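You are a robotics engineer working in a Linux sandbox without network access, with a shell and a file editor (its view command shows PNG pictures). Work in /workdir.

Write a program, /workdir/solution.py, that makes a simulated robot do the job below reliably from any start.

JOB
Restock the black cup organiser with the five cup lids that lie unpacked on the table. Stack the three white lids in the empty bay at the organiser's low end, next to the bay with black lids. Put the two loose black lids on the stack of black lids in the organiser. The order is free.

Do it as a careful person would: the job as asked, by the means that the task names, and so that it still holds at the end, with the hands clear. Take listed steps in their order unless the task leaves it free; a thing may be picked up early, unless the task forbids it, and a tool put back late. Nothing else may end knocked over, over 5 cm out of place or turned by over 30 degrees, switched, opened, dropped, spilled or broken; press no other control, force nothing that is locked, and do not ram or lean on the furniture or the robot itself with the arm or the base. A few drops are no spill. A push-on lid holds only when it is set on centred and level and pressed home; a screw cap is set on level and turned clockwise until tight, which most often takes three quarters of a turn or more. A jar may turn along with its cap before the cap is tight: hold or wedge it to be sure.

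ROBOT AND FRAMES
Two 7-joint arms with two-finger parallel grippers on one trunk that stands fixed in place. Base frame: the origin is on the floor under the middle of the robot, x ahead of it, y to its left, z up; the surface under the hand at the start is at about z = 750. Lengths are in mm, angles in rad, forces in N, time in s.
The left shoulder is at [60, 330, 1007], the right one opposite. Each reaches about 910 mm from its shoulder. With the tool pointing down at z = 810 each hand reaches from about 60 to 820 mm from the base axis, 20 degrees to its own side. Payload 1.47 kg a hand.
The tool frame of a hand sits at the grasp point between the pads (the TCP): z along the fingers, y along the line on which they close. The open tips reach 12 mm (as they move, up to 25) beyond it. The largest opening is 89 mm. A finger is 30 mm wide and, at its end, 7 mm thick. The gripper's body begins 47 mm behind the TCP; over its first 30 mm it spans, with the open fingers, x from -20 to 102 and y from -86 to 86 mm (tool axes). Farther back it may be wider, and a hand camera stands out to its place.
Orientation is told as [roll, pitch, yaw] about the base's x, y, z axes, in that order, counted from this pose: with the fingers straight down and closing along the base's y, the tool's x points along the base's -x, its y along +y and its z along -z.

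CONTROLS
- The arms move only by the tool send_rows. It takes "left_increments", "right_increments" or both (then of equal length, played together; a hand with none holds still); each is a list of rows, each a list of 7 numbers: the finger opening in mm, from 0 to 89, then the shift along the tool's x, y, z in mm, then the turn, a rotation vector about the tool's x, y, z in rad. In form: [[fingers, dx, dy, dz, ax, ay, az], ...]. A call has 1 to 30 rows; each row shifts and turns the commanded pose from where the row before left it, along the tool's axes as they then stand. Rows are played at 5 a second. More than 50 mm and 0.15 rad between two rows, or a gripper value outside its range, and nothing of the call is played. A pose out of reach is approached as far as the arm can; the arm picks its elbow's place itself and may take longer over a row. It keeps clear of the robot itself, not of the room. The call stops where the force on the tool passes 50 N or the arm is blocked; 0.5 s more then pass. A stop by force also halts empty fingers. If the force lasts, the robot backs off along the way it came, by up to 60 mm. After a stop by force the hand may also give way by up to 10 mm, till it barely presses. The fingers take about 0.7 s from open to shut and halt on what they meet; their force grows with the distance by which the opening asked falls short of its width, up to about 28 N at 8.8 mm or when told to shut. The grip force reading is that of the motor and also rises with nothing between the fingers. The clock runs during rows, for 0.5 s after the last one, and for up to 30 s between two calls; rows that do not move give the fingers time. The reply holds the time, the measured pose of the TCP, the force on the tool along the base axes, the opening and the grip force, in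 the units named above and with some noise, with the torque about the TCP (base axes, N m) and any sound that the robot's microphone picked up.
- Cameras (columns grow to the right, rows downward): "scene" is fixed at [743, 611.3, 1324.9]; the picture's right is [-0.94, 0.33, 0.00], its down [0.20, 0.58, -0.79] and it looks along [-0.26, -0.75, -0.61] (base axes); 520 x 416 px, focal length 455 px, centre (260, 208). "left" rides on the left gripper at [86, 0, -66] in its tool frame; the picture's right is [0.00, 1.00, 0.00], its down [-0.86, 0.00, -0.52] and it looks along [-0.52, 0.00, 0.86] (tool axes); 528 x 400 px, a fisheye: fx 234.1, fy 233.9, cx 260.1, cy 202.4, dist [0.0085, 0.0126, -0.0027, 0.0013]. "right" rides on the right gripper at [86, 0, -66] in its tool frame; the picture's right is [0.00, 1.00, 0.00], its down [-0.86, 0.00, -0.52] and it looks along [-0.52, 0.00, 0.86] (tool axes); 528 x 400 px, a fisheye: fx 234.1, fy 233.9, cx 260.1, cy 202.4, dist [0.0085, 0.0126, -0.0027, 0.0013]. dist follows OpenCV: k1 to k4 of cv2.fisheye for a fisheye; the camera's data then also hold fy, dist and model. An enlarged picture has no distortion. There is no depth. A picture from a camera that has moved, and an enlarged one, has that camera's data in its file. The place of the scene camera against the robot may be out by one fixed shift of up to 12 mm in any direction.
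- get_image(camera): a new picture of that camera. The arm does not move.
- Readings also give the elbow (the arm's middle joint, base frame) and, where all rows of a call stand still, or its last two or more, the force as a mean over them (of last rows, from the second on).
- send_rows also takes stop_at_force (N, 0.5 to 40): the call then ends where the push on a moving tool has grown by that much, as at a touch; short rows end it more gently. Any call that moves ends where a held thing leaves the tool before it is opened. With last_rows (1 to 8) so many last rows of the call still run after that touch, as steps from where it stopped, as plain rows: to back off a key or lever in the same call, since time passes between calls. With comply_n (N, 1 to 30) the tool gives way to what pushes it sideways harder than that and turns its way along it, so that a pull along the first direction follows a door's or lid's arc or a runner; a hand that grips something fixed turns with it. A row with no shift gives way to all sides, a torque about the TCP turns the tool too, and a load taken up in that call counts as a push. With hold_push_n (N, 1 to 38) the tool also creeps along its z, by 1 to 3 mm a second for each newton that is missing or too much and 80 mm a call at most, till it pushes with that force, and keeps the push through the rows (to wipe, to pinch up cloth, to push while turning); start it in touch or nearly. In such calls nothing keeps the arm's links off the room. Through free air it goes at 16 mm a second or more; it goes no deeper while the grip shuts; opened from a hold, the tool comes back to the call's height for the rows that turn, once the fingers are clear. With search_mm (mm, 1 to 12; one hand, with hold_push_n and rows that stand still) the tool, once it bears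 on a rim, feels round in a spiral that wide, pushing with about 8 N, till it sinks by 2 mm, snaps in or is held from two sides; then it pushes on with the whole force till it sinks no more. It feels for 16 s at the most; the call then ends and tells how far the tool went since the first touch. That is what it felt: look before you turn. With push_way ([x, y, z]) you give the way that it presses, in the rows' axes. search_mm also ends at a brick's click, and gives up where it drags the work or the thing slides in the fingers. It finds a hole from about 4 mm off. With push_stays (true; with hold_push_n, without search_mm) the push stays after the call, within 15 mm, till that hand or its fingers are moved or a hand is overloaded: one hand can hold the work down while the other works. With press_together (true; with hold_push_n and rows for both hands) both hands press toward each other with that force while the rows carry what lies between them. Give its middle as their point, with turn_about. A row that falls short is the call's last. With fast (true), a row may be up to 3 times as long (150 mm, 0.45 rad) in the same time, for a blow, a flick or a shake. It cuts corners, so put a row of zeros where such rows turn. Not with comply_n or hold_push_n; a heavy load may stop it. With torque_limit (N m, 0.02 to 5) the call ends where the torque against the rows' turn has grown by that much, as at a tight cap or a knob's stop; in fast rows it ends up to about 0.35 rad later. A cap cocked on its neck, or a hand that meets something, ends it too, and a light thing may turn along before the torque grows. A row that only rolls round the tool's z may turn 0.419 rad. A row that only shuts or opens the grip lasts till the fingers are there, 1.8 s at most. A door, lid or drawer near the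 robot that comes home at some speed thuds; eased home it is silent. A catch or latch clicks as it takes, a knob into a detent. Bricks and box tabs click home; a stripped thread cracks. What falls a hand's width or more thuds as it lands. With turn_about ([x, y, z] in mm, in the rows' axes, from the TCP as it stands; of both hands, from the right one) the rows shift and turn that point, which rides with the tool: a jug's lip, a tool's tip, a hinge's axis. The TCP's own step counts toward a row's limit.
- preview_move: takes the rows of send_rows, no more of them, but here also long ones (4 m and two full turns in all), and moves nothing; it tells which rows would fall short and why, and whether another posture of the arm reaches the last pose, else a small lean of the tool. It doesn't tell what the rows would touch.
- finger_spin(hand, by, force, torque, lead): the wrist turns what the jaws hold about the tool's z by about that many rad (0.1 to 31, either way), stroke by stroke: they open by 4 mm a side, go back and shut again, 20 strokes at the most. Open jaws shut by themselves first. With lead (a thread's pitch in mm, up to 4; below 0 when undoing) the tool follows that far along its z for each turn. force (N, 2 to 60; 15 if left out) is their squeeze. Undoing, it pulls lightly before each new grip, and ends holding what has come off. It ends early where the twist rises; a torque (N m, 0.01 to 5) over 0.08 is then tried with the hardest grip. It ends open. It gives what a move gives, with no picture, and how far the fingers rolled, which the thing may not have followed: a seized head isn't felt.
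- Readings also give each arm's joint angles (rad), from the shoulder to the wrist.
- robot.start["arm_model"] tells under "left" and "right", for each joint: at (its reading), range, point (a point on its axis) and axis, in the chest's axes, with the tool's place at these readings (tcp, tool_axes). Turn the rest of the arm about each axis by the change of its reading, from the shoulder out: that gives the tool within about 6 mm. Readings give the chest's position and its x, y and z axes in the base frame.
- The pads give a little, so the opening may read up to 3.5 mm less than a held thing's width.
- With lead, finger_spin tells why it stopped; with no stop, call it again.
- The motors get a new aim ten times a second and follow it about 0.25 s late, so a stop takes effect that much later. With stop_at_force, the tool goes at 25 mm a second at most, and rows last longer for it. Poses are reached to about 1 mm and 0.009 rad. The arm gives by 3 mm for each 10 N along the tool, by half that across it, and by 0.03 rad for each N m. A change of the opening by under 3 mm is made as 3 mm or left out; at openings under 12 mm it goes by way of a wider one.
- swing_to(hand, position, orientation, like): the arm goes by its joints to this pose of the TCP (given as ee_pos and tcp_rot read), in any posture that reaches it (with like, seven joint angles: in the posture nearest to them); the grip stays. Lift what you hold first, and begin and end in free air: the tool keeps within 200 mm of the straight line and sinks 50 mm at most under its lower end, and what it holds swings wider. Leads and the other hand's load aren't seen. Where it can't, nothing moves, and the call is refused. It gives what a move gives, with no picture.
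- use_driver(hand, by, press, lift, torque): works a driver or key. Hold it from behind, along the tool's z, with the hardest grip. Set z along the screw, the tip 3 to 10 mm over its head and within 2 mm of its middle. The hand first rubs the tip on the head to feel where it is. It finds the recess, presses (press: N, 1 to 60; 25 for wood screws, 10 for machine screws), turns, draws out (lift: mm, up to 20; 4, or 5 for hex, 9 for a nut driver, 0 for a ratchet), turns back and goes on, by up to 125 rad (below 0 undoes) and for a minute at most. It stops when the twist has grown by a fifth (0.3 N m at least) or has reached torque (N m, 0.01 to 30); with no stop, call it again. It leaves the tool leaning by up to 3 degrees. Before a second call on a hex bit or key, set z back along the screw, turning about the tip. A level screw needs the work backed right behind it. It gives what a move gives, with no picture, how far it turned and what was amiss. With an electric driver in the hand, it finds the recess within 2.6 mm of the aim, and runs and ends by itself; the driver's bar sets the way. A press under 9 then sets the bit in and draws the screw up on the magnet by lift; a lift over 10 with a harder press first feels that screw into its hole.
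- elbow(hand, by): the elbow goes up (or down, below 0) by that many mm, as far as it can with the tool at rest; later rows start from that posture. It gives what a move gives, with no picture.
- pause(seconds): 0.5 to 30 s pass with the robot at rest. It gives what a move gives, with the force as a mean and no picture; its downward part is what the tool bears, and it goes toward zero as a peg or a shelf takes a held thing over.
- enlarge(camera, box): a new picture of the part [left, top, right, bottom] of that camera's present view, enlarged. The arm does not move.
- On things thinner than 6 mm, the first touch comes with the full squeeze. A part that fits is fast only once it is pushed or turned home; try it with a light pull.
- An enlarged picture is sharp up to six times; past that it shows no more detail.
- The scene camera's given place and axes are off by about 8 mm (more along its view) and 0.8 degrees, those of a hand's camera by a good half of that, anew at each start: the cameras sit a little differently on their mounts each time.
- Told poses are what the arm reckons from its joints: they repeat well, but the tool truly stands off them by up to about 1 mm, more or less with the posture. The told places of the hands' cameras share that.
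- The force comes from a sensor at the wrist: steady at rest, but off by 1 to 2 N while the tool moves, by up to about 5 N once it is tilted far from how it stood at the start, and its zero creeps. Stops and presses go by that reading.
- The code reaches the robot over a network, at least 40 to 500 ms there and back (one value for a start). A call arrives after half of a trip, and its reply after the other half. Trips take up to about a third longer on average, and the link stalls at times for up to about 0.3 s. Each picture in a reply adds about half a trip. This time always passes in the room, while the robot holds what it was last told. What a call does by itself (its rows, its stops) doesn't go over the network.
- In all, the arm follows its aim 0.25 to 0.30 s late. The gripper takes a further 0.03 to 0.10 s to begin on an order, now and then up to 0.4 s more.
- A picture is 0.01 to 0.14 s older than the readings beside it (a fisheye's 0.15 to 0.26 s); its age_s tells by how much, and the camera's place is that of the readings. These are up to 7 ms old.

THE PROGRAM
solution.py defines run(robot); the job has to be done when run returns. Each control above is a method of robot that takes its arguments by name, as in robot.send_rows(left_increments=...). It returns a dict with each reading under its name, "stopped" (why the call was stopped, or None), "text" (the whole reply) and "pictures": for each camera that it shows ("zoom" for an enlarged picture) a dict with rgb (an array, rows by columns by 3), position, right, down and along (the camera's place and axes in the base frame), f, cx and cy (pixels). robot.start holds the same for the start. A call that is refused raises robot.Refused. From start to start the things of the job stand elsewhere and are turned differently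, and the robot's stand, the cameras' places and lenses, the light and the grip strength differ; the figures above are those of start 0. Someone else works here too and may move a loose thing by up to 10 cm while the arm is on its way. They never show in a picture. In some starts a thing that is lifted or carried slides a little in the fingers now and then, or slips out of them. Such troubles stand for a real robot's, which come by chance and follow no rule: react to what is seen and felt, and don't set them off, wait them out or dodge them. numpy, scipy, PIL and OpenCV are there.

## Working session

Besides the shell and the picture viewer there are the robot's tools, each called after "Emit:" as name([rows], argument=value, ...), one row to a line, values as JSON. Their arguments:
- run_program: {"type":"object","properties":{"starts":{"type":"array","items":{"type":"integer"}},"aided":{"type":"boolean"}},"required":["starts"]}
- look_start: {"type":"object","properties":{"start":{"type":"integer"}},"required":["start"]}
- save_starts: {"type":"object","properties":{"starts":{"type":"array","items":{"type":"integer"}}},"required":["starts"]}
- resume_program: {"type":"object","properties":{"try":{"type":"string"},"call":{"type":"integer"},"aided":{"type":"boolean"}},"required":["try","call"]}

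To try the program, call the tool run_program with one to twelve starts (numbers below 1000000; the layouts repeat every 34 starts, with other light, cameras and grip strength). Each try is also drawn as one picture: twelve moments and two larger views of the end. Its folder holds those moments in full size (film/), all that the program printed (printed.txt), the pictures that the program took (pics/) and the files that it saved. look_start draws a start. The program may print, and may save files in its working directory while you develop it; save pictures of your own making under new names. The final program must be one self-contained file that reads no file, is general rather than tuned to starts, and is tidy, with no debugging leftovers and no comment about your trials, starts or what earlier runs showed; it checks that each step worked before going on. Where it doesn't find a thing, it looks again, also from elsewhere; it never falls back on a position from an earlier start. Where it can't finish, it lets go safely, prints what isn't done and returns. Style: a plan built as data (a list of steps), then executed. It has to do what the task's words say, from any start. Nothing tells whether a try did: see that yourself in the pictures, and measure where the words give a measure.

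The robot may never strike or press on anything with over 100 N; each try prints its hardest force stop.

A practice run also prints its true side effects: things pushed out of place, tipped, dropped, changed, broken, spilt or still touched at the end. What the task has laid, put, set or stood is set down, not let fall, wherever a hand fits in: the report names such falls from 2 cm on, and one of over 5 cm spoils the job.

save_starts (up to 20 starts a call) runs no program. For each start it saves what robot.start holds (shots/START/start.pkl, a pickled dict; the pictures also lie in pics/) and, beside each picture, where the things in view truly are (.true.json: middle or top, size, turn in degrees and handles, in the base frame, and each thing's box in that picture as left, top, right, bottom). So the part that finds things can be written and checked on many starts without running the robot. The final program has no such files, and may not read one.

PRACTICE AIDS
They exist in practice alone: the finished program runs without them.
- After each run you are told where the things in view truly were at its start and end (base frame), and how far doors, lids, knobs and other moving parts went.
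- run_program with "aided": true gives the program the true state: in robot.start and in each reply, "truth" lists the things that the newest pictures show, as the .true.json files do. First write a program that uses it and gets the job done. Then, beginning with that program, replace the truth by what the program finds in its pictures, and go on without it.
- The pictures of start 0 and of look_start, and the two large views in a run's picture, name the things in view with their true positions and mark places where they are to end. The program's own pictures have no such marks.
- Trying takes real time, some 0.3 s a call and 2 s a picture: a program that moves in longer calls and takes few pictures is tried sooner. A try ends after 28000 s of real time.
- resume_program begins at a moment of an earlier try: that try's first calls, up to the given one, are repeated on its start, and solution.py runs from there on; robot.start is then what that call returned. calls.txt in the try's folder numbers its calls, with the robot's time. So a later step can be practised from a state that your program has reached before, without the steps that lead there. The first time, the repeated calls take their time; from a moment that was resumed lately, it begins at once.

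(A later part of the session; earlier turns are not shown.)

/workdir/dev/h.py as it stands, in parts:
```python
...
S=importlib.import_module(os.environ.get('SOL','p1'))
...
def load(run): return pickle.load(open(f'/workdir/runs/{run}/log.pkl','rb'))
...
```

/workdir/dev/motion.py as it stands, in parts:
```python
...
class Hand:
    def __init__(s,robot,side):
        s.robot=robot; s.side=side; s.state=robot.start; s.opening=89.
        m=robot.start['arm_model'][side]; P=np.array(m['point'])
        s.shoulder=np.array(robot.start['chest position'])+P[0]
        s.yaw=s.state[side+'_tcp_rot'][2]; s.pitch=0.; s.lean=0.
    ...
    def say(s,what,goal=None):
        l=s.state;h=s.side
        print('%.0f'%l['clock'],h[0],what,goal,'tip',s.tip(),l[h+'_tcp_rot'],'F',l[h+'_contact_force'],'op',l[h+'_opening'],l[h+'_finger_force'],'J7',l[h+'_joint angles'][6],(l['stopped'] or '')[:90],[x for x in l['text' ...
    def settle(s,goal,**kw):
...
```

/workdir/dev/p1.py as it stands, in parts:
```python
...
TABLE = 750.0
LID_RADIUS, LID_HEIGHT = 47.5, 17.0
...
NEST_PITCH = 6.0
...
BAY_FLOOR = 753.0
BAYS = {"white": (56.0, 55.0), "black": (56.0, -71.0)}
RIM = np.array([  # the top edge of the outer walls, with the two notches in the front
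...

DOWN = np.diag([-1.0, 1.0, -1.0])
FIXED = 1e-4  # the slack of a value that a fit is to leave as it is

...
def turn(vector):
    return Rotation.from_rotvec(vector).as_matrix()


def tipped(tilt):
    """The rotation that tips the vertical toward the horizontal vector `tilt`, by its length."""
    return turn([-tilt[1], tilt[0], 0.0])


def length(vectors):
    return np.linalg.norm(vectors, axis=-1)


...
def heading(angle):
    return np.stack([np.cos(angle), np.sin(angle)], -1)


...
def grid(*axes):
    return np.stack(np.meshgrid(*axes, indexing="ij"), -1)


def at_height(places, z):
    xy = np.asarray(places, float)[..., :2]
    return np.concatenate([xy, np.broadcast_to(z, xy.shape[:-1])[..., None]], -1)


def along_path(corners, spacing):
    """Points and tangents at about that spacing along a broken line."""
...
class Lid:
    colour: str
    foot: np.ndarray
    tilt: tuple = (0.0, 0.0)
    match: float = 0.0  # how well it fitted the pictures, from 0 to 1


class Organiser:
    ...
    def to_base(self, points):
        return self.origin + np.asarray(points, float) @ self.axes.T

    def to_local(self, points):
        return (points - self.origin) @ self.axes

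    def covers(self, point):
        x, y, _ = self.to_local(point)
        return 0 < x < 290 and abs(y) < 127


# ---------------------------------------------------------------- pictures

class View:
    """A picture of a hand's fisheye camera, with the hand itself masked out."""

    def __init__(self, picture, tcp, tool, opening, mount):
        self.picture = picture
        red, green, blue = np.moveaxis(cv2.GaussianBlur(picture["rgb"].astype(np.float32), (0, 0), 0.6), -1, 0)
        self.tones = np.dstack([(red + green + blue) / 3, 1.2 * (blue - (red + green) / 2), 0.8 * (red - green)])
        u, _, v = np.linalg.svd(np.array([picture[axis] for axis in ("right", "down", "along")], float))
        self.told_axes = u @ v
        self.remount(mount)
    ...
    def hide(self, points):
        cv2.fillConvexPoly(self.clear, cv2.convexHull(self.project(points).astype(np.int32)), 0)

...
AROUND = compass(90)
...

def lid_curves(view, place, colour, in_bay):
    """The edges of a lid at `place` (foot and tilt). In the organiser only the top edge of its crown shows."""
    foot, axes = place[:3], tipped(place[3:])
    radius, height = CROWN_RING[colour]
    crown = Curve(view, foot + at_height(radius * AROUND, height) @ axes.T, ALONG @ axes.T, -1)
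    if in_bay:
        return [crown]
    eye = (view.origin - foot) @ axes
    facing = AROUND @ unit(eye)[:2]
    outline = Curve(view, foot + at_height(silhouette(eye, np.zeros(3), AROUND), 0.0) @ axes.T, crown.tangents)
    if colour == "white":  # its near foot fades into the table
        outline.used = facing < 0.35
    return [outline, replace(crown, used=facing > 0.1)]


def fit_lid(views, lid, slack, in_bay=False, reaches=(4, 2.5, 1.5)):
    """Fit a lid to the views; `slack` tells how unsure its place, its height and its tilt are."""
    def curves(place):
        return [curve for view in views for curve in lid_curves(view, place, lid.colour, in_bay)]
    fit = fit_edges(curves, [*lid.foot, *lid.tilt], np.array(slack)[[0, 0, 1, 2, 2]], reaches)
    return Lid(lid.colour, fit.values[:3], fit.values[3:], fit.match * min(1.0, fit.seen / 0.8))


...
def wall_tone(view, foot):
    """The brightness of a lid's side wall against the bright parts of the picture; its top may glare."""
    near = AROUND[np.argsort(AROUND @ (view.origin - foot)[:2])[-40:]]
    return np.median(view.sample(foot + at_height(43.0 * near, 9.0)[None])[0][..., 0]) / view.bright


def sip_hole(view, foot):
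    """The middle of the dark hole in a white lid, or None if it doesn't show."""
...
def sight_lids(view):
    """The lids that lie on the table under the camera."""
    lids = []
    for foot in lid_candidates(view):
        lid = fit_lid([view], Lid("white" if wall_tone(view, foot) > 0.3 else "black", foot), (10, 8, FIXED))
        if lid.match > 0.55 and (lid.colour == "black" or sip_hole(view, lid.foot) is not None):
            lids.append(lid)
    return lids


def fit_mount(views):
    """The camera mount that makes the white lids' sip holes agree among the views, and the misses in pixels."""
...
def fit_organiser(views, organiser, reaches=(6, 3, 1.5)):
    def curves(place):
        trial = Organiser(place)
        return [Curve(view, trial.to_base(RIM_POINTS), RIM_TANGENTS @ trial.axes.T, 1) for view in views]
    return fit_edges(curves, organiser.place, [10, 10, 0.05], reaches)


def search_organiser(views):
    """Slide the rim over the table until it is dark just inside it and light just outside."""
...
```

View /workdir/dev/m1.png

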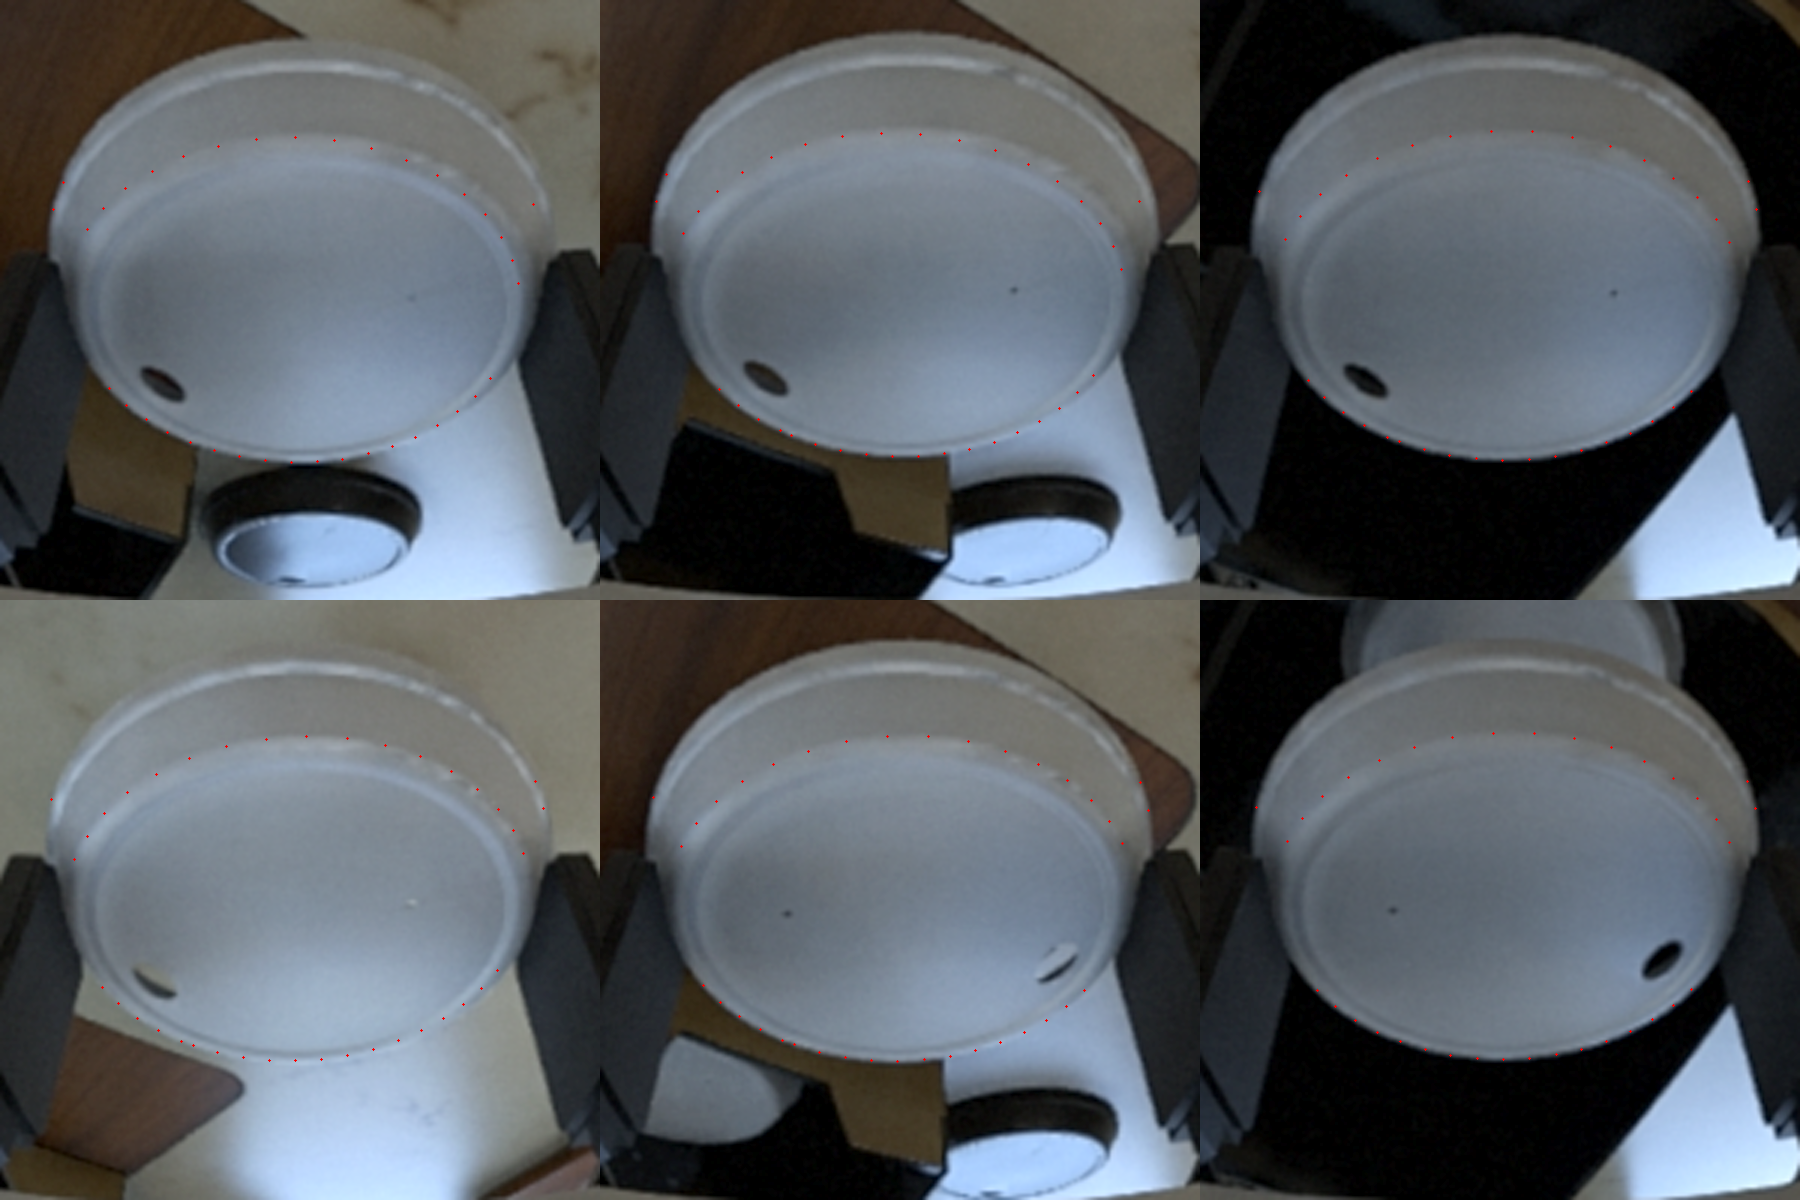

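```bash
cd /workdir/dev; python - <<'E'
s=open('p1.py').read()
s=s.replace('''def lid_curves(view, place, colour, in_bay):
    """The edges of a lid at `place` (foot and tilt). In the organiser only the top edge of its crown shows."""''','''def lid_curves(view, place, colour, where):
    """The edges that show of a lid at `place` (foot and tilt) on the "table", in the "hand" or in a "bay"."""''')
s=s.replace('''    if in_bay:
        return [crown]''','''    if where == "bay":
        return [crown]''')
s=s.replace('''    if colour == "white":  # its near foot fades into the table''','''    if where == "table" and colour == "white":  # its near foot fades into the table''')
s=s.replace('def fit_lid(views, lid, slack, in_bay=False, reaches','def fit_lid(views, lid, where, slack, reaches').replace('lid.colour, in_bay)]','lid.colour, where)]')
s=s.replace('''        lid = fit_lid([view], Lid("white" if wall_tone(view, foot) > 0.3 else "black", foot), (10, 8, FIXED))
        if lid.match > 0.55 and (lid.colour == "black" or sip_hole(view, lid.foot) is not None):''','''        colour = "white" if wall_tone(view, foot) > 0.3 else "black"
        lid = fit_lid([view], Lid(colour, foot), "table", (10, 8, FIXED))
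        if lid.match > 0.45 and (colour == "black" or sip_hole(view, lid.foot) is not None):''')
s=s.replace('''    def covers(self, point):
        x, y, _ = self.to_local(point)
        return 0 < x < 290 and abs(y) < 127
''','''    def covers(self, point):
        x, y, _ = self.to_local(point)
        return 0 < x < 290 and abs(y) < 127

    def in_front(self, point):
        """The point, drawn back along the organiser's length to where a hand is free to travel and turn."""
        x, y, z = self.to_local(point)
        return self.to_base([min(x, -80.0), y, z])

    def clearance(self, points):
        x, y, z = self.to_local(points).T[..., None]
        near, far, right, left, top, slope = BLOCKS.T
        beside = np.maximum.reduce([near - x, x - far, right - y, y - left])
        above = (z - top - slope * np.clip(x, near, far)) / np.hypot(1, slope)
        return np.where((beside > 0) & (above > 0), np.hypot(beside, above), np.maximum(beside, above)).min()
''')
s=s.replace('''
DOWN = np.diag''','''BLOCKS = np.array([  # x from, x to, y from, y to, top at x = 0, slope of the top
    [0, 4, -127, 127, 802, 0], [108, 112, -127, 127, 828, 0], [0, 186, -19, -13, 789, 0.355],
    [0, 186, 123, 127, 802, 0.452], [0, 186, -127, -123, 802, 0.452], [186, 290, -127, 127, 886, 0],
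    [186, 290, -118, 118, 995, 0]])  # the last is the room that the cups take

# The hand. Its "tip" is the point midway between the fingertips.
TIP = 14.0  # beyond the TCP
WRIST_BACK, WRIST_OUT, ARM_LENGTH = 260.8, 76.0, 643.0  # the wrist from the tip, and from the shoulder at most
OPEN, LOOSE, GRIP = 89.0, 86.0, 80.0
FINGER_EDGES = [  # half width, stand-off from the pad, height above the tip
    [(15, 0, 0), (15, 7, 0), (15, 7, 38)],
    [(9, 14, 5), (9, 14, 39), (8, 20, 47.6), (8, 25, 52.4), (8, 30, 59.4), (8, 35, 63), (8, 43, 80), (8, 43, 100)]]
BODY_BOXES = [  # x from, x to, half width, height from, height to
    (-20, 20, 50, 61, 91), (60, 108, 30, 70, 130), (-40, 40, 55, 91, 240), (-57, 0, 40, 101, 200)]

# Heights of the tip.
LOOKOUT_Z, CRUISE_Z, HOVER_Z, CARRY_Z = 1000.0, 850.0, 835.0, 800.0
LOOKOUTS = [(670, 260), (420, 130)]  # for the left hand; the right one mirrors them
MORE_LOOKOUTS = [(540, 30), (520, 400), (330, 280), (740, 330)]
PARKING = (320, 520)
ATTEMPTS = 8

DOWN = np.diag''')
open('p1.py','w').write(s)
E
cat > p2.py <<'E'


# ---------------------------------------------------------------- the hands

class Trouble(Exception):
    """Something didn't go as intended."""


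@dataclass
class Pose:
    """Where a hand's tip is. `pitch` leans the tool about the fingers' closing line, `tilt` leans all of that."""
    tip: np.ndarray
    yaw: float
    pitch: float = 0.0
    tilt: tuple = (0.0, 0.0)

    def axes(self):
        return tipped(self.tilt) @ Rotation.from_euler("yz", [-self.pitch, self.yaw]).as_matrix() @ DOWN

    def at(self, z):
        return replace(self, tip=at_height(self.tip, z))

    def moved(self, shift):
        return replace(self, tip=self.tip + shift)

    def toward(self, other, share):
        return Pose(*((1 - share) * np.array(a) + share * np.array(b)
                      for a, b in zip(vars(self).values(), vars(other).values())))


class Hand:
    def __init__(self, robot, side):
        self.robot, self.side, self.sign = robot, side, 1 if side == "left" else -1
        self.state = robot.start
        self.shoulder = np.add(robot.start["chest position"], robot.start["arm_model"][side]["point"][0])
        self.opening, self.pitch = OPEN, 0.0
        self.mount = np.zeros(6)
        self.load = None  # the lid that the fingers were closed on

    def read(self, name):
        return self.state[f"{self.side}_{name}"]

    def frame(self):
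        return np.array(self.read("ee_pos")), Rotation.from_euler("xyz", self.read("tcp_rot")).as_matrix() @ DOWN

    def bearing(self, point):
        return np.arctan2(point[1] - self.shoulder[1], point[0] - self.shoulder[0])

    def here(self):
        """The measured pose; the last joint tells how many whole turns its yaw holds."""
        tcp, tool = self.frame()
        upright = tool @ DOWN @ turn([0.0, self.pitch, 0.0])
        tilt = upright[:2, 2] / np.sinc(np.arccos(min(upright[2, 2], 1.0)) / np.pi)
        yaw = Rotation.from_matrix(tipped(tilt).T @ upright).as_rotvec()[2]
        rough = self.bearing(tcp) + self.sign * (self.read("joint angles")[6] + np.pi)
        return Pose(tcp + TIP * tool[:, 2], rough + (yaw - rough + np.pi) % (2 * np.pi) - np.pi, self.pitch, tilt)

    def yaws(self, point):
        """The yaws that the wrist can take at that point."""
        return self.bearing(point) + self.sign * np.arange(0.35, 6.0, 0.05)

    def reaches(self, pose):
        axis = pose.axes()[:, 2]
        arm = self.shoulder - pose.tip + WRIST_BACK * axis
        return np.hypot(length(np.cross(arm, axis)) - WRIST_OUT, arm @ axis) <= ARM_LENGTH

    def leaning(self, pose):
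        """The pose, leant back toward the shoulder as far as it takes to reach it."""
        back = -heading(self.bearing(pose.tip))
        while not self.reaches(pose) and length(pose.tilt) < 0.8:
            pose = replace(pose, tilt=pose.tilt + 0.004 * back)
        return pose

    def rows_to(self, goal, step):
        start, goal = self.here(), self.leaning(goal)
        count = 1 + int(max(length(goal.tip - start.tip) / step, abs(goal.yaw - start.yaw) / 0.12))
        while True:
            rows, (tcp, tool) = [], self.frame()
            for share in np.arange(1, count + 1) / count:
                pose = self.leaning(start.toward(goal, share))
                axes = pose.axes()
                place = pose.tip - TIP * axes[:, 2]
                rows.append([self.opening, *(place - tcp) @ tool, *Rotation.from_matrix(tool.T @ axes).as_rotvec()])
                tcp, tool = place, axes
            if all(length(row[1:4]) < 49 and length(row[4:]) < 0.148 for row in rows):
                return rows
            count += 1 + count // 5

    def play(self, rows, **options):
        """Play rows; True if they ended at the touch that was asked for."""
        for first in range(0, len(rows), 30):
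            self.state = self.robot.send_rows(**{f"{self.side}_increments": rows[first:first + 30]}, **options)
            reason = self.state["stopped"]
            if reason and options and "as was asked" in reason:
                return True
            if reason:
                raise Trouble(f"the {self.side} arm was stopped: {reason}")
        return False

    def rest(self, count):
        return [[self.opening, 0, 0, 0, 0, 0, 0]] * count

    def move(self, goal, step=40.0):
        rows = self.rows_to(goal, step)
        self.pitch = goal.pitch
        self.play(rows + self.rest(1))
        if length(self.here().tip - goal.tip) > 10:
            raise Trouble(f"the {self.side} arm fell short of {goal.tip.round()}")

    def settle(self, goal):
        """Move, then take out what is left of the error."""
        for _ in range(4):
            self.move(goal, 25.0)
            if length(self.here().tip - goal.tip) < 0.6 and length(self.here().tilt - self.leaning(goal).tilt) < 0.008:
                return

    def feel(self, goal, step):
        """Move slowly until something is touched; gives how much of the way was left."""
        self.play(self.rows_to(goal, step) + self.rest(1), stop_at_force=2.5)
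        return length(self.here().tip - goal.tip)

    def set_fingers(self, opening):
        self.opening = opening
        self.play(self.rest(3))

    def grips(self):
        return self.read("finger_force") > 1.5

    def look(self):
        picture = self.robot.get_image(camera=self.side)["pictures"][self.side]
        return View(picture, *self.frame(), self.read("opening"), self.mount)


# ---------------------------------------------------------------- choosing grips

def hand_points():
    """Points on the outside of a hand that has just let go, from its tip in the tool's axes."""
    lines = [[(width * x, y * (LOOSE / 2 + out), -height) for width, out, height in edge]
             for edge in FINGER_EDGES for x in (-1, 0, 1) for y in (-1, 1)]
    points = [part for line in lines for part in (line, along_path(line, 4.0)[0])]
    for near, far, width, low, high in BODY_BOXES:
        loop = along_path([(near, width), (far, width), (far, -width), (near, -width), (near, width)], 8.0)[0]
        points += [at_height(loop, -height) for height in np.linspace(low, high, 3)]
    return np.concatenate(points)


HAND_POINTS = hand_points()


def grip_height(pitch):
    """Where the fingertips take a lid: on its crown, with their lower corners just clear of the skirt."""
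    return max(10.3, 7.6 + 15 * np.sin(pitch))


def grip_pose(lid, yaw, pitch):
    return Pose(lid.foot + tipped(lid.tilt)[:, 2] * grip_height(pitch), yaw, pitch, lid.tilt)


def room(pose, organiser, lids):
    """The least distance of a hand in that pose from the organiser and the lids."""
    points = pose.tip + HAND_POINTS @ pose.axes().T
    gaps = [organiser.clearance(points)]
    for lid in lids:
        height = points[:, 2] - lid.foot[2]
        radius = np.interp(height, [5, LID_HEIGHT], [LID_RADIUS, 40])
        gaps.append(np.maximum(length(points[:, :2] - lid.foot[:2]) - radius, height - LID_HEIGHT).min())
    return min(gaps)


def grips_on(lid, hands, pitches):
    """Every grip on the lid that one of the hands can reach."""
    for hand in hands:
        if hand.sign * lid.foot[1] > -220:
            for pose in (grip_pose(lid, yaw, pitch) for pitch in pitches for yaw in hand.yaws(lid.foot)):
                if hand.reaches(pose) and hand.reaches(pose.moved([0, 0, 15])):
                    yield hand, pose


# ---------------------------------------------------------------- the job

class Restocker:
    def __init__(self, robot):
        self.hands = {side: Hand(robot, side) for side in ("left", "right")}
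        self.organiser = None
        self.lids = []  # the loose lids, as last seen
        self.tops = {}  # by colour: the top lid in its bay, as last seen
        self.bases = {"white": BAY_FLOOR - NEST_PITCH}  # by colour: the top lid's height before any is added
        self.counts = {"white": 0, "black": 0}  # lids added so far
        self.shunned = []  # grips whose way was blocked

    # Moving about

    def parking(self, hand):
        return Pose(np.array([PARKING[0], hand.sign * PARKING[1], LOOKOUT_Z]), hand.sign * 1.1)

    def travel(self, hand, goal, height=CRUISE_Z):
        """Go to the goal by way of the free room in front of the organiser; the other hand makes way first."""
        for other in self.hands.values():
            if other is not hand and length(other.here().tip - self.parking(other).tip) > 20:
                self.route(other, self.parking(other), CRUISE_Z)
        self.route(hand, goal, height)

    def route(self, hand, goal, height):
        start = replace(hand.here(), tilt=(0.0, 0.0))
        start, end = (pose.at(max(pose.tip[2], height)) for pose in (start, goal))
        way = [start, end, goal]
        if self.organiser is None:
            way[0] = start.at(max(start.tip[2], LOOKOUT_Z))
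        elif min(start.tip[2], end.tip[2]) < LOOKOUT_Z - 5:
            way[1:1] = [replace(pose, tip=self.organiser.in_front(pose.tip)) for pose in (start, end)]
        for pose in way:
            here = hand.here()
            if length(pose.tip - here.tip) > 2 or abs(pose.yaw - here.yaw) + abs(pose.pitch - here.pitch) > 0.02:
                hand.move(pose)

    # Looking

    def look_from(self, hand, lookout):
        tip = np.array([lookout[0], hand.sign * lookout[1], LOOKOUT_Z])
        self.travel(hand, Pose(tip, hand.bearing(tip) + hand.sign * 0.5))
        return hand.look()

    def note_lids(self, view):
        """Add what the view shows to the loose lids; gives those that it shows."""
        seen = [lid for lid in sight_lids(view) if not self.organiser.covers(lid.foot)]
        self.lids = seen + [old for old in self.lids if all(length((old.foot - lid.foot)[:2]) > 50 for lid in seen)]
        return seen

    def forget(self, lid):
        self.lids = [other for other in self.lids if length((other.foot - lid.foot)[:2]) > 50]

    def loose(self, colour):
        """The likeliest loose lids of that colour, no more than are still to be put away."""
        lids = sorted((lid for lid in self.lids if lid.colour == colour), key=lambda lid: -lid.match)
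        return lids[:WANTED[colour] - self.counts[colour]]

    def survey(self):
        """Look over the table until all lids that are still to be put away have been seen."""
        self.lids = []
        for lookouts in (LOOKOUTS, MORE_LOOKOUTS):
            for hand in self.hands.values():
                for lookout in lookouts:
                    self.note_lids(self.look_from(hand, lookout))
            if all(len(self.loose(colour)) + self.counts[colour] >= WANTED[colour] for colour in WANTED):
                return

    def find_organiser(self, hand):
        views = []
        for lookout in LOOKOUTS + MORE_LOOKOUTS:
            views.append(self.look_from(hand, lookout))
            fit = search_organiser(views)
            if len(views) >= len(LOOKOUTS) and fit.match > 0.4:
                self.organiser = Organiser(fit.values)
                return views
        raise Trouble("the organiser was not found")

    def track_organiser(self, hand, views):
        """Measure the organiser again; gives how far the middle of its bays has moved."""
        fit, before = fit_organiser(views, self.organiser), self.organiser.to_base([56, 0, 0])
        if fit.match < 0.5:
            raise Trouble("the organiser is not where it was")
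        self.organiser = Organiser(fit.values)
        return self.organiser.to_base([56, 0, 0]) - before

    def calibrate(self, side):
        """Find the organiser and the lids, and measure the hand's camera by viewing a white lid from many sides."""
        hand = self.hands[side]
        views = self.find_organiser(hand)
        for view in views:
            self.note_lids(view)
        whites = self.loose("white")
        if not whites:
            self.survey()
            raise Trouble("no white lid was in sight")
        lid = min(whites, key=lambda lid: length(lid.foot[:2] - [470, hand.sign * 60]))
        for x, y, z, yaw in ((0, 0, 850, 0.5), (0, 0, 850, 1.8), (0, 0, 850, 3.1), (-50, 90, 850, 3.1),
                             (-110, 0, 850, 3.1), (-50, -90, 850, 3.1), (0, 0, 950, 3.1)):
            tip = self.organiser.in_front(at_height(lid.foot[:2] + [x, y], z))
            self.travel(hand, Pose(tip, hand.bearing(lid.foot) + hand.sign * (yaw + 0.2)))
            views.append(hand.look())
        mount, misses = fit_mount(views)
        if (misses < 0.8).sum() < 8:
            raise Trouble(f"the {side} camera's views don't agree")
        hand.mount = mount
        self.track_organiser(hand, views)
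        for view in views[::-1]:
            self.note_lids(view)

    def next_seat(self, colour):
        """Where the next lid of that colour is to lie."""
        top = self.tops.get(colour)
        if top is not None:
            return Lid(colour, top.foot + [0, 0, NEST_PITCH])
        return Lid(colour, self.organiser.to_base([*BAYS[colour], FIRST_SEAT_Z[colour]]))

    def placing_grip(self, colour, hands):
        """The hand and pose that leave most room for the fingers in the bay, with little lean."""
        options = [(hand, pose) for hand, pose in grips_on(self.next_seat(colour), hands, np.arange(0, 0.36, 0.035))
                   if np.cos(pose.yaw - self.organiser.place[2]) > 0.35]
        if not options:
            raise Trouble(f"the {colour} lids' bay is out of reach")
        return max(options, key=lambda grip: min(room(grip[1], self.organiser, []), 8.0) - 8 * grip[1].pitch)

    def inspect(self, colour):
        """Measure the organiser and the top lid in a bay, with the hand that works there; gives that hand."""
        hand, pose = self.placing_grip(colour, self.hands.values())
        hand.opening = LOOSE
        self.travel(hand, pose.at(pose.tip[2] + 70))
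        views = [hand.look()]
        hand.move(pose.at(895.0).moved(at_height(60 * heading(pose.yaw), 0.0)))
        views.append(hand.look())
        self.track_organiser(hand, views)
        guesses = [Lid(colour, self.organiser.to_base([BAYS[colour][0], BAYS[colour][1] + y, z]))
                   for y in (-12, 0, 10) for z in BAY_FLOOR + np.arange(0, 50, 12)]
        top = max((fit_lid(views, lid, "bay", (6, 10, 0.1), (7, 4, 2)) for lid in guesses), key=lambda lid: lid.match)
        top = fit_lid(views, top, "bay", (6, 10, 0.1))
        if top.match > 0.5:
            self.tops[colour] = top
            base = self.bases.setdefault(colour, top.foot[2])
            self.counts[colour] = max(0, round((top.foot[2] - base) / NEST_PITCH))
        elif colour == "black" or self.counts[colour]:
            raise Trouble(f"the {colour} stack doesn't show")
        return hand

    # Handling a lid

    def picking_grip(self, lid, hands, pitches, liked_yaw=None):
        """The hand and pose that take the lid clear of all else, or None."""
        others = [other for other in self.lids if 50 < length((other.foot - lid.foot)[:2]) < 200]

        def merit(grip):
            hand, pose = grip
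            turning = pose.yaw - (hand.bearing(lid.foot) + hand.sign if liked_yaw is None else liked_yaw)
            return min(room(pose, self.organiser, others), 15.0) - 25 * pose.pitch - abs(turning)

        options = [(hand, pose) for hand, pose in grips_on(lid, hands, pitches)
                   if not any(length(pose.tip - bad.tip) < 30 and abs(np.sin(pose.yaw - bad.yaw)) < 0.5
                              for bad in self.shunned)]
        best = max(options, key=merit, default=None)
        return best if best and room(best[1], self.organiser, others) > 3 else None

    def centre_over(self, hand, lid, pose, z):
        """Go to that height over the lid and measure it again; gives it and the grip on it."""
        hand.settle(pose.at(z))
        view = hand.look()
        self.forget(lid)
        seen = [other for other in self.note_lids(view) if other.colour == lid.colour]
        found = min(seen, key=lambda other: length(other.foot - lid.foot), default=None)
        if found is None or length((found.foot - lid.foot)[:2]) > 15:
            raise Trouble(f"the {lid.colour} lid is not where it was")
        found = fit_lid([view], replace(found, foot=at_height(found.foot, TABLE)), "table", (10, FIXED, FIXED))
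        return found, grip_pose(found, pose.yaw, pose.pitch)

    def pick(self, hand, lid, pose):
        hand.opening = OPEN
        self.travel(hand, pose.at(HOVER_Z))
        for z in (HOVER_Z, pose.tip[2] + 18):
            lid, pose = self.centre_over(hand, lid, pose, z)
        hand.settle(pose.moved([0, 0, 15]))
        if hand.feel(pose, 2.5) > 2.5:
            self.shunned.append(pose)
            raise Trouble("the fingers met something beside the lid")
        self.forget(lid)
        hand.load = lid
        for squeeze in (0, 3):
            hand.set_fingers(GRIP - 0.9 * (grip_height(pose.pitch) - grip_height(0)) - squeeze)
            if hand.read("finger_force") > 3:
                hand.move(pose.at(CARRY_Z), 15.0)
                return
        raise Trouble("the fingers closed on nothing")

    def check_load(self, hand):
        """See how the lid sits in the fingers; gives its foot from the tip, and the view."""
        view, pose = hand.look(), hand.here()
        axes, due = tipped(pose.tilt), np.array([0, 0, -grip_height(pose.pitch)])
        lid = fit_lid([view], Lid(hand.load.colour, pose.tip + axes @ due, pose.tilt), "hand", (4, 2, 0.1))
        offset = (lid.foot - pose.tip) @ axes
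        if not hand.grips() or lid.match < 0.35:
            raise Trouble("the lid is not in the fingers as it should be")
        if length((offset - due)[:2]) > 4 or length(lid.tilt - pose.tilt) > 0.08:
            raise Trouble("the lid has shifted in the fingers")
        view.hide(lid.foot + at_height(AROUND * (LID_RADIUS + 6), 5.0))
        return offset, view

    def lower(self, hand, pose, early):
        """Lower the lid until it rests, which it may do at most `early` above the pose, and let go."""
        left = hand.feel(pose.moved([0, 0, 9]), 4.0)
        if left < 2:
            hand.settle(pose.moved([0, 0, 9]))
            hand.feel(pose.moved([0, 0, -4]), 1.5)
        if hand.here().tip[2] > pose.tip[2] + early:
            raise Trouble("the lid met something on its way down")
        hand.set_fingers(LOOSE)
        hand.load = None
        hand.move(pose.moved([0, 0, 40]), 12.0)

    def set_aside(self, hand):
        """Set the held lid down on a free spot in front of the organiser, where either hand gets at it."""
        spots = self.organiser.to_base(at_height(grid(np.arange(-120, -330, -20), np.arange(-120, 121, 20)), TABLE))
        liked = np.array([500, 0, TABLE])
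        spot = max(spots.reshape(-1, 3), key=lambda spot: min([130, *(length(spot - lid.foot) for lid in self.lids)])
                   - 0.05 * length(spot - liked))
        lid = Lid(hand.load.colour, spot, match=1.0)
        yaws = hand.yaws(spot)
        pose = grip_pose(lid, np.clip(hand.here().yaw, yaws.min(), yaws.max()), hand.pitch)
        self.travel(hand, pose.at(CARRY_Z), CARRY_Z)
        self.lower(hand, pose, 25.0)
        self.lids.append(lid)
        return lid

    def stow(self, hand, pose):
        """Carry the held lid to its bay and set it down there."""
        seat = self.next_seat(hand.load.colour).foot
        self.travel(hand, replace(pose, tip=self.organiser.in_front(at_height(seat, CARRY_Z))), CARRY_Z)
        self.check_load(hand)
        self.travel(hand, pose.at(CRUISE_Z - 5), CRUISE_Z - 5)
        offset, view = self.check_load(hand)
        shift = self.track_organiser(hand, [view])
        if length(shift) > 3:
            raise Trouble("the organiser has moved")
        pose = replace(pose, tip=seat - offset)
        hand.settle(pose.at(CRUISE_Z - 5))
        self.lower(hand, pose, 8.0)

    def fetch(self, colour, hand):
        """Put one loose lid on its stack; if that hand can't take it as it must hold it, by way of a free spot."""
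        if not self.loose(colour):
            self.survey()
        if not self.loose(colour):
            raise Trouble(f"no loose {colour} lid was found")
        _, placing = self.placing_grip(colour, [hand])
        lid = min(self.loose(colour), key=lambda lid: length(lid.foot - self.organiser.in_front(placing.tip)))
        grip = self.picking_grip(lid, [hand], [placing.pitch], placing.yaw)
        if grip is None:
            grip = self.picking_grip(lid, self.hands.values(), np.arange(0, 0.56, 0.05))
            if grip is None:
                raise Trouble(f"no hand gets at the {colour} lid at {lid.foot[:2].round()}")
            self.pick(grip[0], lid, grip[1])
            lid = self.set_aside(grip[0])
            grip = self.picking_grip(lid, [hand], [placing.pitch], placing.yaw)
            if grip is None:
                raise Trouble(f"there is no room to take the {colour} lid")
        self.pick(hand, lid, grip[1])
        self.stow(hand, placing)

    def stack(self, colour, count):
        """Bring the stack of that colour to `count` added lids."""
        hand = self.inspect(colour) if self.inspected != colour else self.worker
        for _ in range(ATTEMPTS):
            if self.counts[colour] >= count:
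                return
            self.fetch(colour, hand)
            hand = self.inspect(colour)
        raise Trouble(f"the {colour} stack doesn't grow")

    inspected = None

    def recover(self):
        """Get the hands empty and up after trouble."""
        for hand in self.hands.values():
            if hand.load is not None and hand.grips():
                if self.organiser.covers(hand.here().tip):
                    hand.move(hand.here().at(CRUISE_Z), 12.0)
                self.set_aside(hand)
            hand.load = None
            hand.set_fingers(LOOSE)

    def withdraw(self):
        for hand in self.hands.values():
            self.route(hand, self.parking(hand), CRUISE_Z)


WANTED = {"white": 3, "black": 2}
FIRST_SEAT_Z = {"white": BAY_FLOOR, "black": 789.0}

PLAN = [
    ("measure the left camera", Restocker.calibrate, "left"),
    ("measure the right camera", Restocker.calibrate, "right"),
    ("stack the first white lid", Restocker.stack, "white", 1),
    ("stack the second white lid", Restocker.stack, "white", 2),
    ("stack the third white lid", Restocker.stack, "white", 3),
    ("stack the first black lid", Restocker.stack, "black", 1),
    ("stack the second black lid", Restocker.stack, "black", 2),
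    ("take the hands away", Restocker.withdraw),
]


def run(robot):
    job = Restocker(robot)
    for name, step, *arguments in PLAN:
        for _ in range(ATTEMPTS):
            try:
                step(job, *arguments)
                break
            except (Trouble, robot.Refused) as trouble:
                print(f"{name}: {trouble}")
                job.recover()
        else:
            print(f"NOT DONE: {name}")
E
sed -i 's/BAYS = {"white": (56.0, 55.0), "black": (56.0, -71.0)}/BAYS = {"white": (56.0, 61.0), "black": (56.0, -71.0)}  # where the stacks stand/' p1.py
cat p1.py p2.py > sol.py
cat > t15.py <<'E'
import os; os.environ['SOL']='sol'
from h import *
class R: start=pickle.load(open('../shots/0/start.pkl','rb'))
np.set_printoptions(precision=2)
j=S.Restocker(R); print(len(S.HAND_POINTS), j.hands['left'].here(), j.hands['right'].here())
for bx in (646,696,746):
  for by in (13,63,113):
    j.organiser=S.Organiser([bx-56,by-55,0]); out=[]
    t0=time.time()
    for col,ys in (('white',(51,55,59,63,67)),('black',(-71,))):
      for y in ys:
        S.BAYS[col]=(56,y); h,p=j.placing_grip(col,j.hands.values()); out.append('%s %s y%.2f p%.2f c%.1f'%(y,h.side[0],p.yaw,p.pitch,S.room(p,j.organiser,[])))
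    print(bx,by,' | '.join(out),round((time.time()-t0)/6,1))
E
python t15.py
```

```text
732 Pose(tip=array([436.2, 155.4, 976. ]), yaw=np.float64(0.0), pitch=0.0, tilt=array([0., 0.])) Pose(tip=array([ 591.5, -224. ,  966.7]), yaw=np.float64(0.0), pitch=0.0, tilt=array([0., 0.]))
646 13 51 l y0.55 p0.00 c0.7 | 55 l y0.55 p0.00 c3.0 | 59 l y0.56 p0.07 c4.3 | 63 l y0.61 p0.11 c5.5 | 67 l y0.62 p0.18 c4.7 | -71 r y-0.80 p0.00 c5.0 0.3
646 63 51 l y0.57 p0.00 c0.7 | 55 l y0.47 p0.00 c2.7 | 59 l y0.58 p0.04 c4.1 | 63 l y0.58 p0.14 c5.2 | 67 l y0.64 p0.14 c4.3 | -71 r y-0.77 p0.00 c4.9 0.3
646 113 51 l y0.54 p0.00 c0.5 | 55 l y0.55 p0.00 c2.8 | 59 l y0.55 p0.07 c4.4 | 63 l y0.61 p0.11 c5.2 | 67 l y0.66 p0.14 c4.4 | -71 r y-0.80 p0.00 c4.7 0.3
696 13 51 l y0.58 p0.00 c0.4 | 55 l y0.54 p0.00 c2.7 | 59 l y0.54 p0.07 c4.4 | 63 l y0.60 p0.14 c5.2 | 67 l y0.65 p0.14 c4.9 | -71 r y-0.77 p0.00 c4.9 0.3
696 63 51 l y0.55 p0.00 c0.7 | 55 l y0.55 p0.00 c2.9 | 59 l y0.56 p0.07 c4.3 | 63 l y0.61 p0.11 c5.4 | 67 l y0.62 p0.18 c4.6 | -71 r y-0.80 p0.00 c4.8 0.3
696 113 51 l y0.57 p0.00 c0.8 | 55 l y0.57 p0.00 c2.7 | 59 l y0.58 p0.04 c4.2 | 63 l y0.58 p0.14 c5.3 | 67 l y0.64 p0.14 c4.3 | -71 r y-0.79 p0.00 c5.3 0.2
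746 13 51 l y0.06 p0.35 c2.9 | 55 l y0.22 p0.28 c2.4 | 59 l y0.37 p0.21 c2.4 | 63 l y0.48 p0.25 c4.8 | 67 l y0.53 p0.25 c3.1 | -71 r y-0.79 p0.04 c5.1 0.2
746 63 51 r y0.07 p0.35 c2.9 | 55 l y0.33 p0.11 c1.4 | 59 l y0.53 p0.11 c3.8 | 63 l y0.59 p0.14 c5.2 | 67 l y0.64 p0.14 c4.5 | -71 r y-5.38 p0.11 c1.9 0.2
746 113 51 l y0.59 p0.04 c0.5 | 55 l y0.59 p0.04 c2.6 | 59 l y0.55 p0.07 c4.4 | 63 l y0.60 p0.11 c5.1 | 67 l y0.66 p0.14 c4.6 | -71 l y5.49 p0.21 c2.7 0.2
```

```bash
cd /workdir/dev; sed -i 's/"white": (56.0, 61.0)/"white": (56.0, 63.0)/' p1.py; sed -i 's/\[\]), 8.0) - 8 \* grip\[1\].pitch/[]), 8.0) - 4 * grip[1].pitch/' p2.py
cat > shim.py <<'E'


# ======== development shim
import pickle, traceback, time as _time
np.set_printoptions(precision=1, suppress=True, linewidth=200)
_LOG, _TXT, _S = [], [], {'truth': None, 'clock': 0, 'tag': '', 'calls': 0}
def _say(*a): _TXT.append('%4.0f #%d ' % (_S['clock'], _S['calls']) + ' '.join(('%.2f' % x) if isinstance(x, float) else str(x) for x in a))
def _true(p):
    T = [t for t in (_S['truth'] or []) if t['name'] == 'cup lid']
    if not T: return np.full(3, np.nan), -1
    t = min(T, key=lambda t: length(np.array(t['centre']) - [0, 0, 8.5] - p)); return np.array(t['centre']) - [0, 0, 8.5], t['tilt']
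class _Proxy:
    def __init__(s, r): s.r = r; s.start = r.start; s.Refused = r.Refused
    def get_image(s, camera):
        x = s.r.get_image(camera=camera); _S['truth'] = x.get('truth'); _S['calls'] += 1; return x
    def send_rows(s, **k):
        x = s.r.send_rows(**k); _S['clock'] = x['clock']; _S['calls'] += 1
        extra = [l for l in x['text'].split('\n') if not l.startswith(('left', 'right', 'chest', 'clock', 'truth', 'stopped'))]
        h = 'left' if 'left_increments' in k else 'right'
        if x['stopped'] or extra: _say('   stop', h, x[h + '_ee_pos'], x[h + '_contact_force'], (x['stopped'] or '')[:100], str(extra)[:200] if extra else '')
        return x
def _wrap(cls, name, after=None, before=None):
    f = getattr(cls, name)
    def g(*a, **k):
        old = _S['tag']
        if cls is Restocker: _S['tag'] = name
        if before: before(*a)
        try: r = f(*a, **k)
        except Trouble as e:
            if not getattr(e, 'said', 0): _say('TROUBLE in', name, e); e.said = 1
            raise
        finally: _S['tag'] = old
        if after: after(r, *a)
        return r
    setattr(cls, name, g)
    for i, st in enumerate(PLAN):
        if st[1] is f: PLAN[i] = (st[0], g, *st[2:])
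def _look(v, h): _LOG.append(dict(tag=_S['tag'], side=h.side, pic=v.picture, truth=_S['truth'], mount=h.mount, call=_S['calls'], pitch=h.pitch, state={k: x for k, x in h.state.items() if k.startswith(h.side)}))
_wrap(Hand, 'look', _look)
_wrap(Hand, 'set_fingers', lambda r, h, o: _say('   fingers', float(o), h.read('opening'), h.read('finger_force'), 'tip', h.here().tip) if o < 85 else None)
_wrap(Restocker, 'calibrate', lambda r, j, s: _say('cal', s, j.hands[s].mount * [57, 57, 57, 1, 1, 1], 'org', j.organiser.place * [1, 1, 57], [(l.colour[0], l.foot.round().astype(int).tolist(), round(float(l.match), 2)) for l in j.lids]))
_wrap(Restocker, 'centre_over', lambda r, j, h, l, p, z: _say('  centre i%d' % (len(_LOG) - 1), 'z%.0f' % z, 'step', (r[0].foot - l.foot)[:2], 'err', (r[0].foot - _true(r[0].foot)[0])[:2], float(r[0].match)))
_wrap(Restocker, 'pick', before=lambda j, h, l, p: _say('pick', h.side, l.colour, l.foot, 'yaw', float(p.yaw), 'pitch', float(p.pitch), 'room', float(room(p, j.organiser, []))))
def _load(r, j, h):
    p = h.here(); t, tilt = _true(p.tip); _say('  load i%d' % (len(_LOG) - 1), r[0], 'true', (t - p.tip) @ tipped(p.tilt), 'tilt', tilt, 'fit', (np.array(_S['fit'].tilt) - p.tilt) * 57, float(_S['fit'].match), 'lean', p.tilt * 57, h.read('opening'), h.read('finger_force'))
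_wrap(Restocker, 'check_load', _load)
_fit_lid = fit_lid
def fit_lid(*a, **k):
    _S['fit'] = _fit_lid(*a, **k); return _S['fit']
def _insp(r, j, c):
    t = j.tops.get(c)
    _say('inspect i%d' % (len(_LOG) - 1), c, r.side, 'org', j.organiser.place * [1, 1, 57], 'count', j.counts[c], *((t.foot, np.array(t.tilt) * 57, float(t.match), 'err', t.foot - _true(t.foot)[0], 'tilt', _true(t.foot)[1]) if t else ('empty', float(_S['fit'].match))))
_wrap(Restocker, 'inspect', _insp)
_wrap(Restocker, 'lower', before=lambda j, h, p, e: _say('  lower', h.side, p.tip, 'yaw', float(p.yaw), 'pitch', float(p.pitch), 'room', float(room(p, j.organiser, []))))
_wrap(Restocker, 'survey', lambda r, j: _say('survey', [(l.colour[0], l.foot.round().astype(int).tolist(), round(float(l.match), 2)) for l in j.lids]))
for _n in ('stack', 'recover'): _wrap(Restocker, _n)
_run = run
def run(robot):
    t0 = _time.time()
    try: _run(_Proxy(robot))
    except Exception: _say(traceback.format_exc()); print(traceback.format_exc()[-600:])
    finally:
        _say('end; real', _time.time() - t0)
        pickle.dump(_LOG, open('log.pkl', 'wb')); open('log.txt', 'w').write('\n'.join(_TXT) + '\n')
E
cat > build.sh <<'E'
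#!/bin/bash
cd /workdir/dev; cat p1.py p2.py > sol.py; cat sol.py "$@" > ../solution.py; python -m py_compile ../solution.py && wc -l ../solution.py; rm -rf ../__pycache__
E
chmod +x build.sh; ./build.sh shim.py; sed -i 's/for col,ys in .*/for col,ys in (("white",(63,)),("black",(-71,))):/' t15.py; python t15.py
```

```text
951 ../solution.py
732 Pose(tip=array([436.2, 155.4, 976. ]), yaw=np.float64(0.0), pitch=0.0, tilt=array([0., 0.])) Pose(tip=array([ 591.5, -224. ,  966.7]), yaw=np.float64(0.0), pitch=0.0, tilt=array([0., 0.]))
646 13 63 l y0.61 p0.11 c5.5 | -71 r y-0.80 p0.00 c5.0 0.1
646 63 63 l y0.58 p0.14 c5.2 | -71 r y-0.77 p0.00 c4.9 0.1
646 113 63 l y0.61 p0.11 c5.2 | -71 r y-0.80 p0.00 c4.7 0.1
696 13 63 l y0.60 p0.14 c5.2 | -71 r y-0.77 p0.00 c4.9 0.1
696 63 63 l y0.61 p0.11 c5.4 | -71 r y-0.80 p0.00 c4.8 0.1
696 113 63 l y0.58 p0.14 c5.3 | -71 r y-0.79 p0.00 c5.3 0.1
746 13 63 l y0.48 p0.25 c4.8 | -71 r y-0.79 p0.04 c5.1 0.1
746 63 63 l y0.59 p0.14 c5.2 | -71 r y-0.83 p0.25 c2.9 0.1
746 113 63 l y0.60 p0.11 c5.1 | -71 l y5.44 p0.25 c2.9 0.1
```

Emit:
run_program(starts=[1], aided=true)

```text
start 1: the program ran to its end; ended at 455 s after 342 calls; force stops 0; side effects: none; picture: runs/009_start1/film.png
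truly, at the start (base frame, mm): cup lid middle [535.0, 224.0, 758.0], turned -104.0 degrees; front left organiser bay top [696.0, 113.0, 753.0], turned -90.0 degrees; cup lid middle [478.0, 78.0, 758.0], turned -119.0 degrees; cup lid middle [390.0, -128.0, 758.0], turned 168.0 degrees; cup lid middle [517.0, -261.0, 758.0], turned 152.0 degrees; cup lid middle [680.0, 280.0, 758.0], turned -90.0 degrees; cup lid middle [696.0, -13.0, 785.0], turned 30.0 degrees; cup lid middle [696.0, -13.0, 791.0], turned 120.0 degrees; plastic bag middle [480.0, 448.0, 765.0]; wooden tray middle [478.0, 436.0, 758.0], turned -90.0 degrees
truly, at the end (base frame, mm): cup lid middle [565.0, 236.0, 758.0], turned -105.0 degrees; front left organiser bay top [696.0, 113.0, 753.0], turned -90.0 degrees; cup lid middle [696.0, 121.0, 761.0], turned -119.0 degrees; cup lid middle [390.0, -128.0, 758.0], turned 168.0 degrees; cup lid middle [517.0, -261.0, 758.0], turned 152.0 degrees; front right organiser bay top [695.0, -13.0, 753.0], turned -90.0 degrees; cup lid middle [680.0, 280.0, 758.0], turned -90.0 degrees; cup lid middle [696.0, -13.0, 761.0], turned 30.0 degrees; cup lid middle [696.0, -13.0, 767.0], turned 120.0 degrees; cup lid middle [696.0, -13.0, 773.0], turned -150.0 degrees; cup lid middle [696.0, -13.0, 779.0], turned -60.0 degrees; cup lid middle [696.0, -13.0, 785.0], turned 30.0 degrees; cup lid middle [696.0, -13.0, 791.0], turned 120.0 degrees; plastic bag middle [480.0, 448.0, 765.0]; wooden tray middle [478.0, 436.0, 758.0], turned -90.0 degrees; sponge middle [385.0, -870.0, 766.0]
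 the second white lid: the left arm was stopped: stopped in row 4 (left hand): the held thing left the tool; the commanded pose is now the measured one
stack the second white lid: the left arm fell short of [ 390. -128.  850.]
stack the second white lid: the left arm fell short of [ 390. -128.  850.]
stack the second white lid: the left arm fell short of [ 390. -128.  850.]
stack the second white lid: the left arm fell short of [ 390. -128.  850.]
stack the second white lid: the left arm fell short of [ 390. -128.  850.]
stack the second white lid: the left arm fell short of [ 390. -128.  850.]
NOT DONE: stack the second white lid
stack the third white lid: the left arm fell short of [ 390. -128.  850.]
stack the third white lid: the left arm fell short of [ 390. -128.  850.]
stack the third white lid: the left arm fell short of [ 390. -128.  850.]
stack the third white lid: the left arm fell short of [ 390. -128.  850.]
stack the third white lid: the left arm fell short of [ 390. -128.  850.]
stack the third white lid: the left arm fell short of [ 390. -128.  850.]
stack the third white lid: the left arm fell short of [ 390. -128.  850.]
stack the third white lid: the left arm fell short of [ 390. -128.  850.]
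NOT DONE: stack the third white lid
stack the first black lid: the right arm fell short of [696. -13. 869.]
stack the first black lid: the right arm fell short of [696. -13. 869.]
stack the first black lid: the right arm fell short of [696. -13. 869.]
stack the first black lid: the right arm fell short of [696. -13. 869.]
stack the first black lid: the right arm fell short of [696. -13. 869.]
stack the first black lid: the right arm fell short of [696. -13. 869.]
stack the first black lid: the right arm fell short of [696. -13. 869.]
stack the first black lid: the right arm fell short of [696. -13. 869.]
NOT DONE: stack the first black lid
stack the second black lid: the right arm fell short of [696. -13. 869.]
stack the second black lid: the right arm fell short of [696. -13. 869.]
stack the second black lid: the right arm fell short of [696. -13. 869.]
stack the second black lid: the right arm fell short of [696. -13. 869.]
stack the second black lid: the right arm fell short of [696. -13. 869.]
stack the second black lid: the right arm fell short of [696. -13. 869.]
stack the second black lid: the right arm fell short of [696. -13. 869.]
stack the second black lid: the right arm fell short of [696. -13. 869.]
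NOT DONE: stack the second black lid
```

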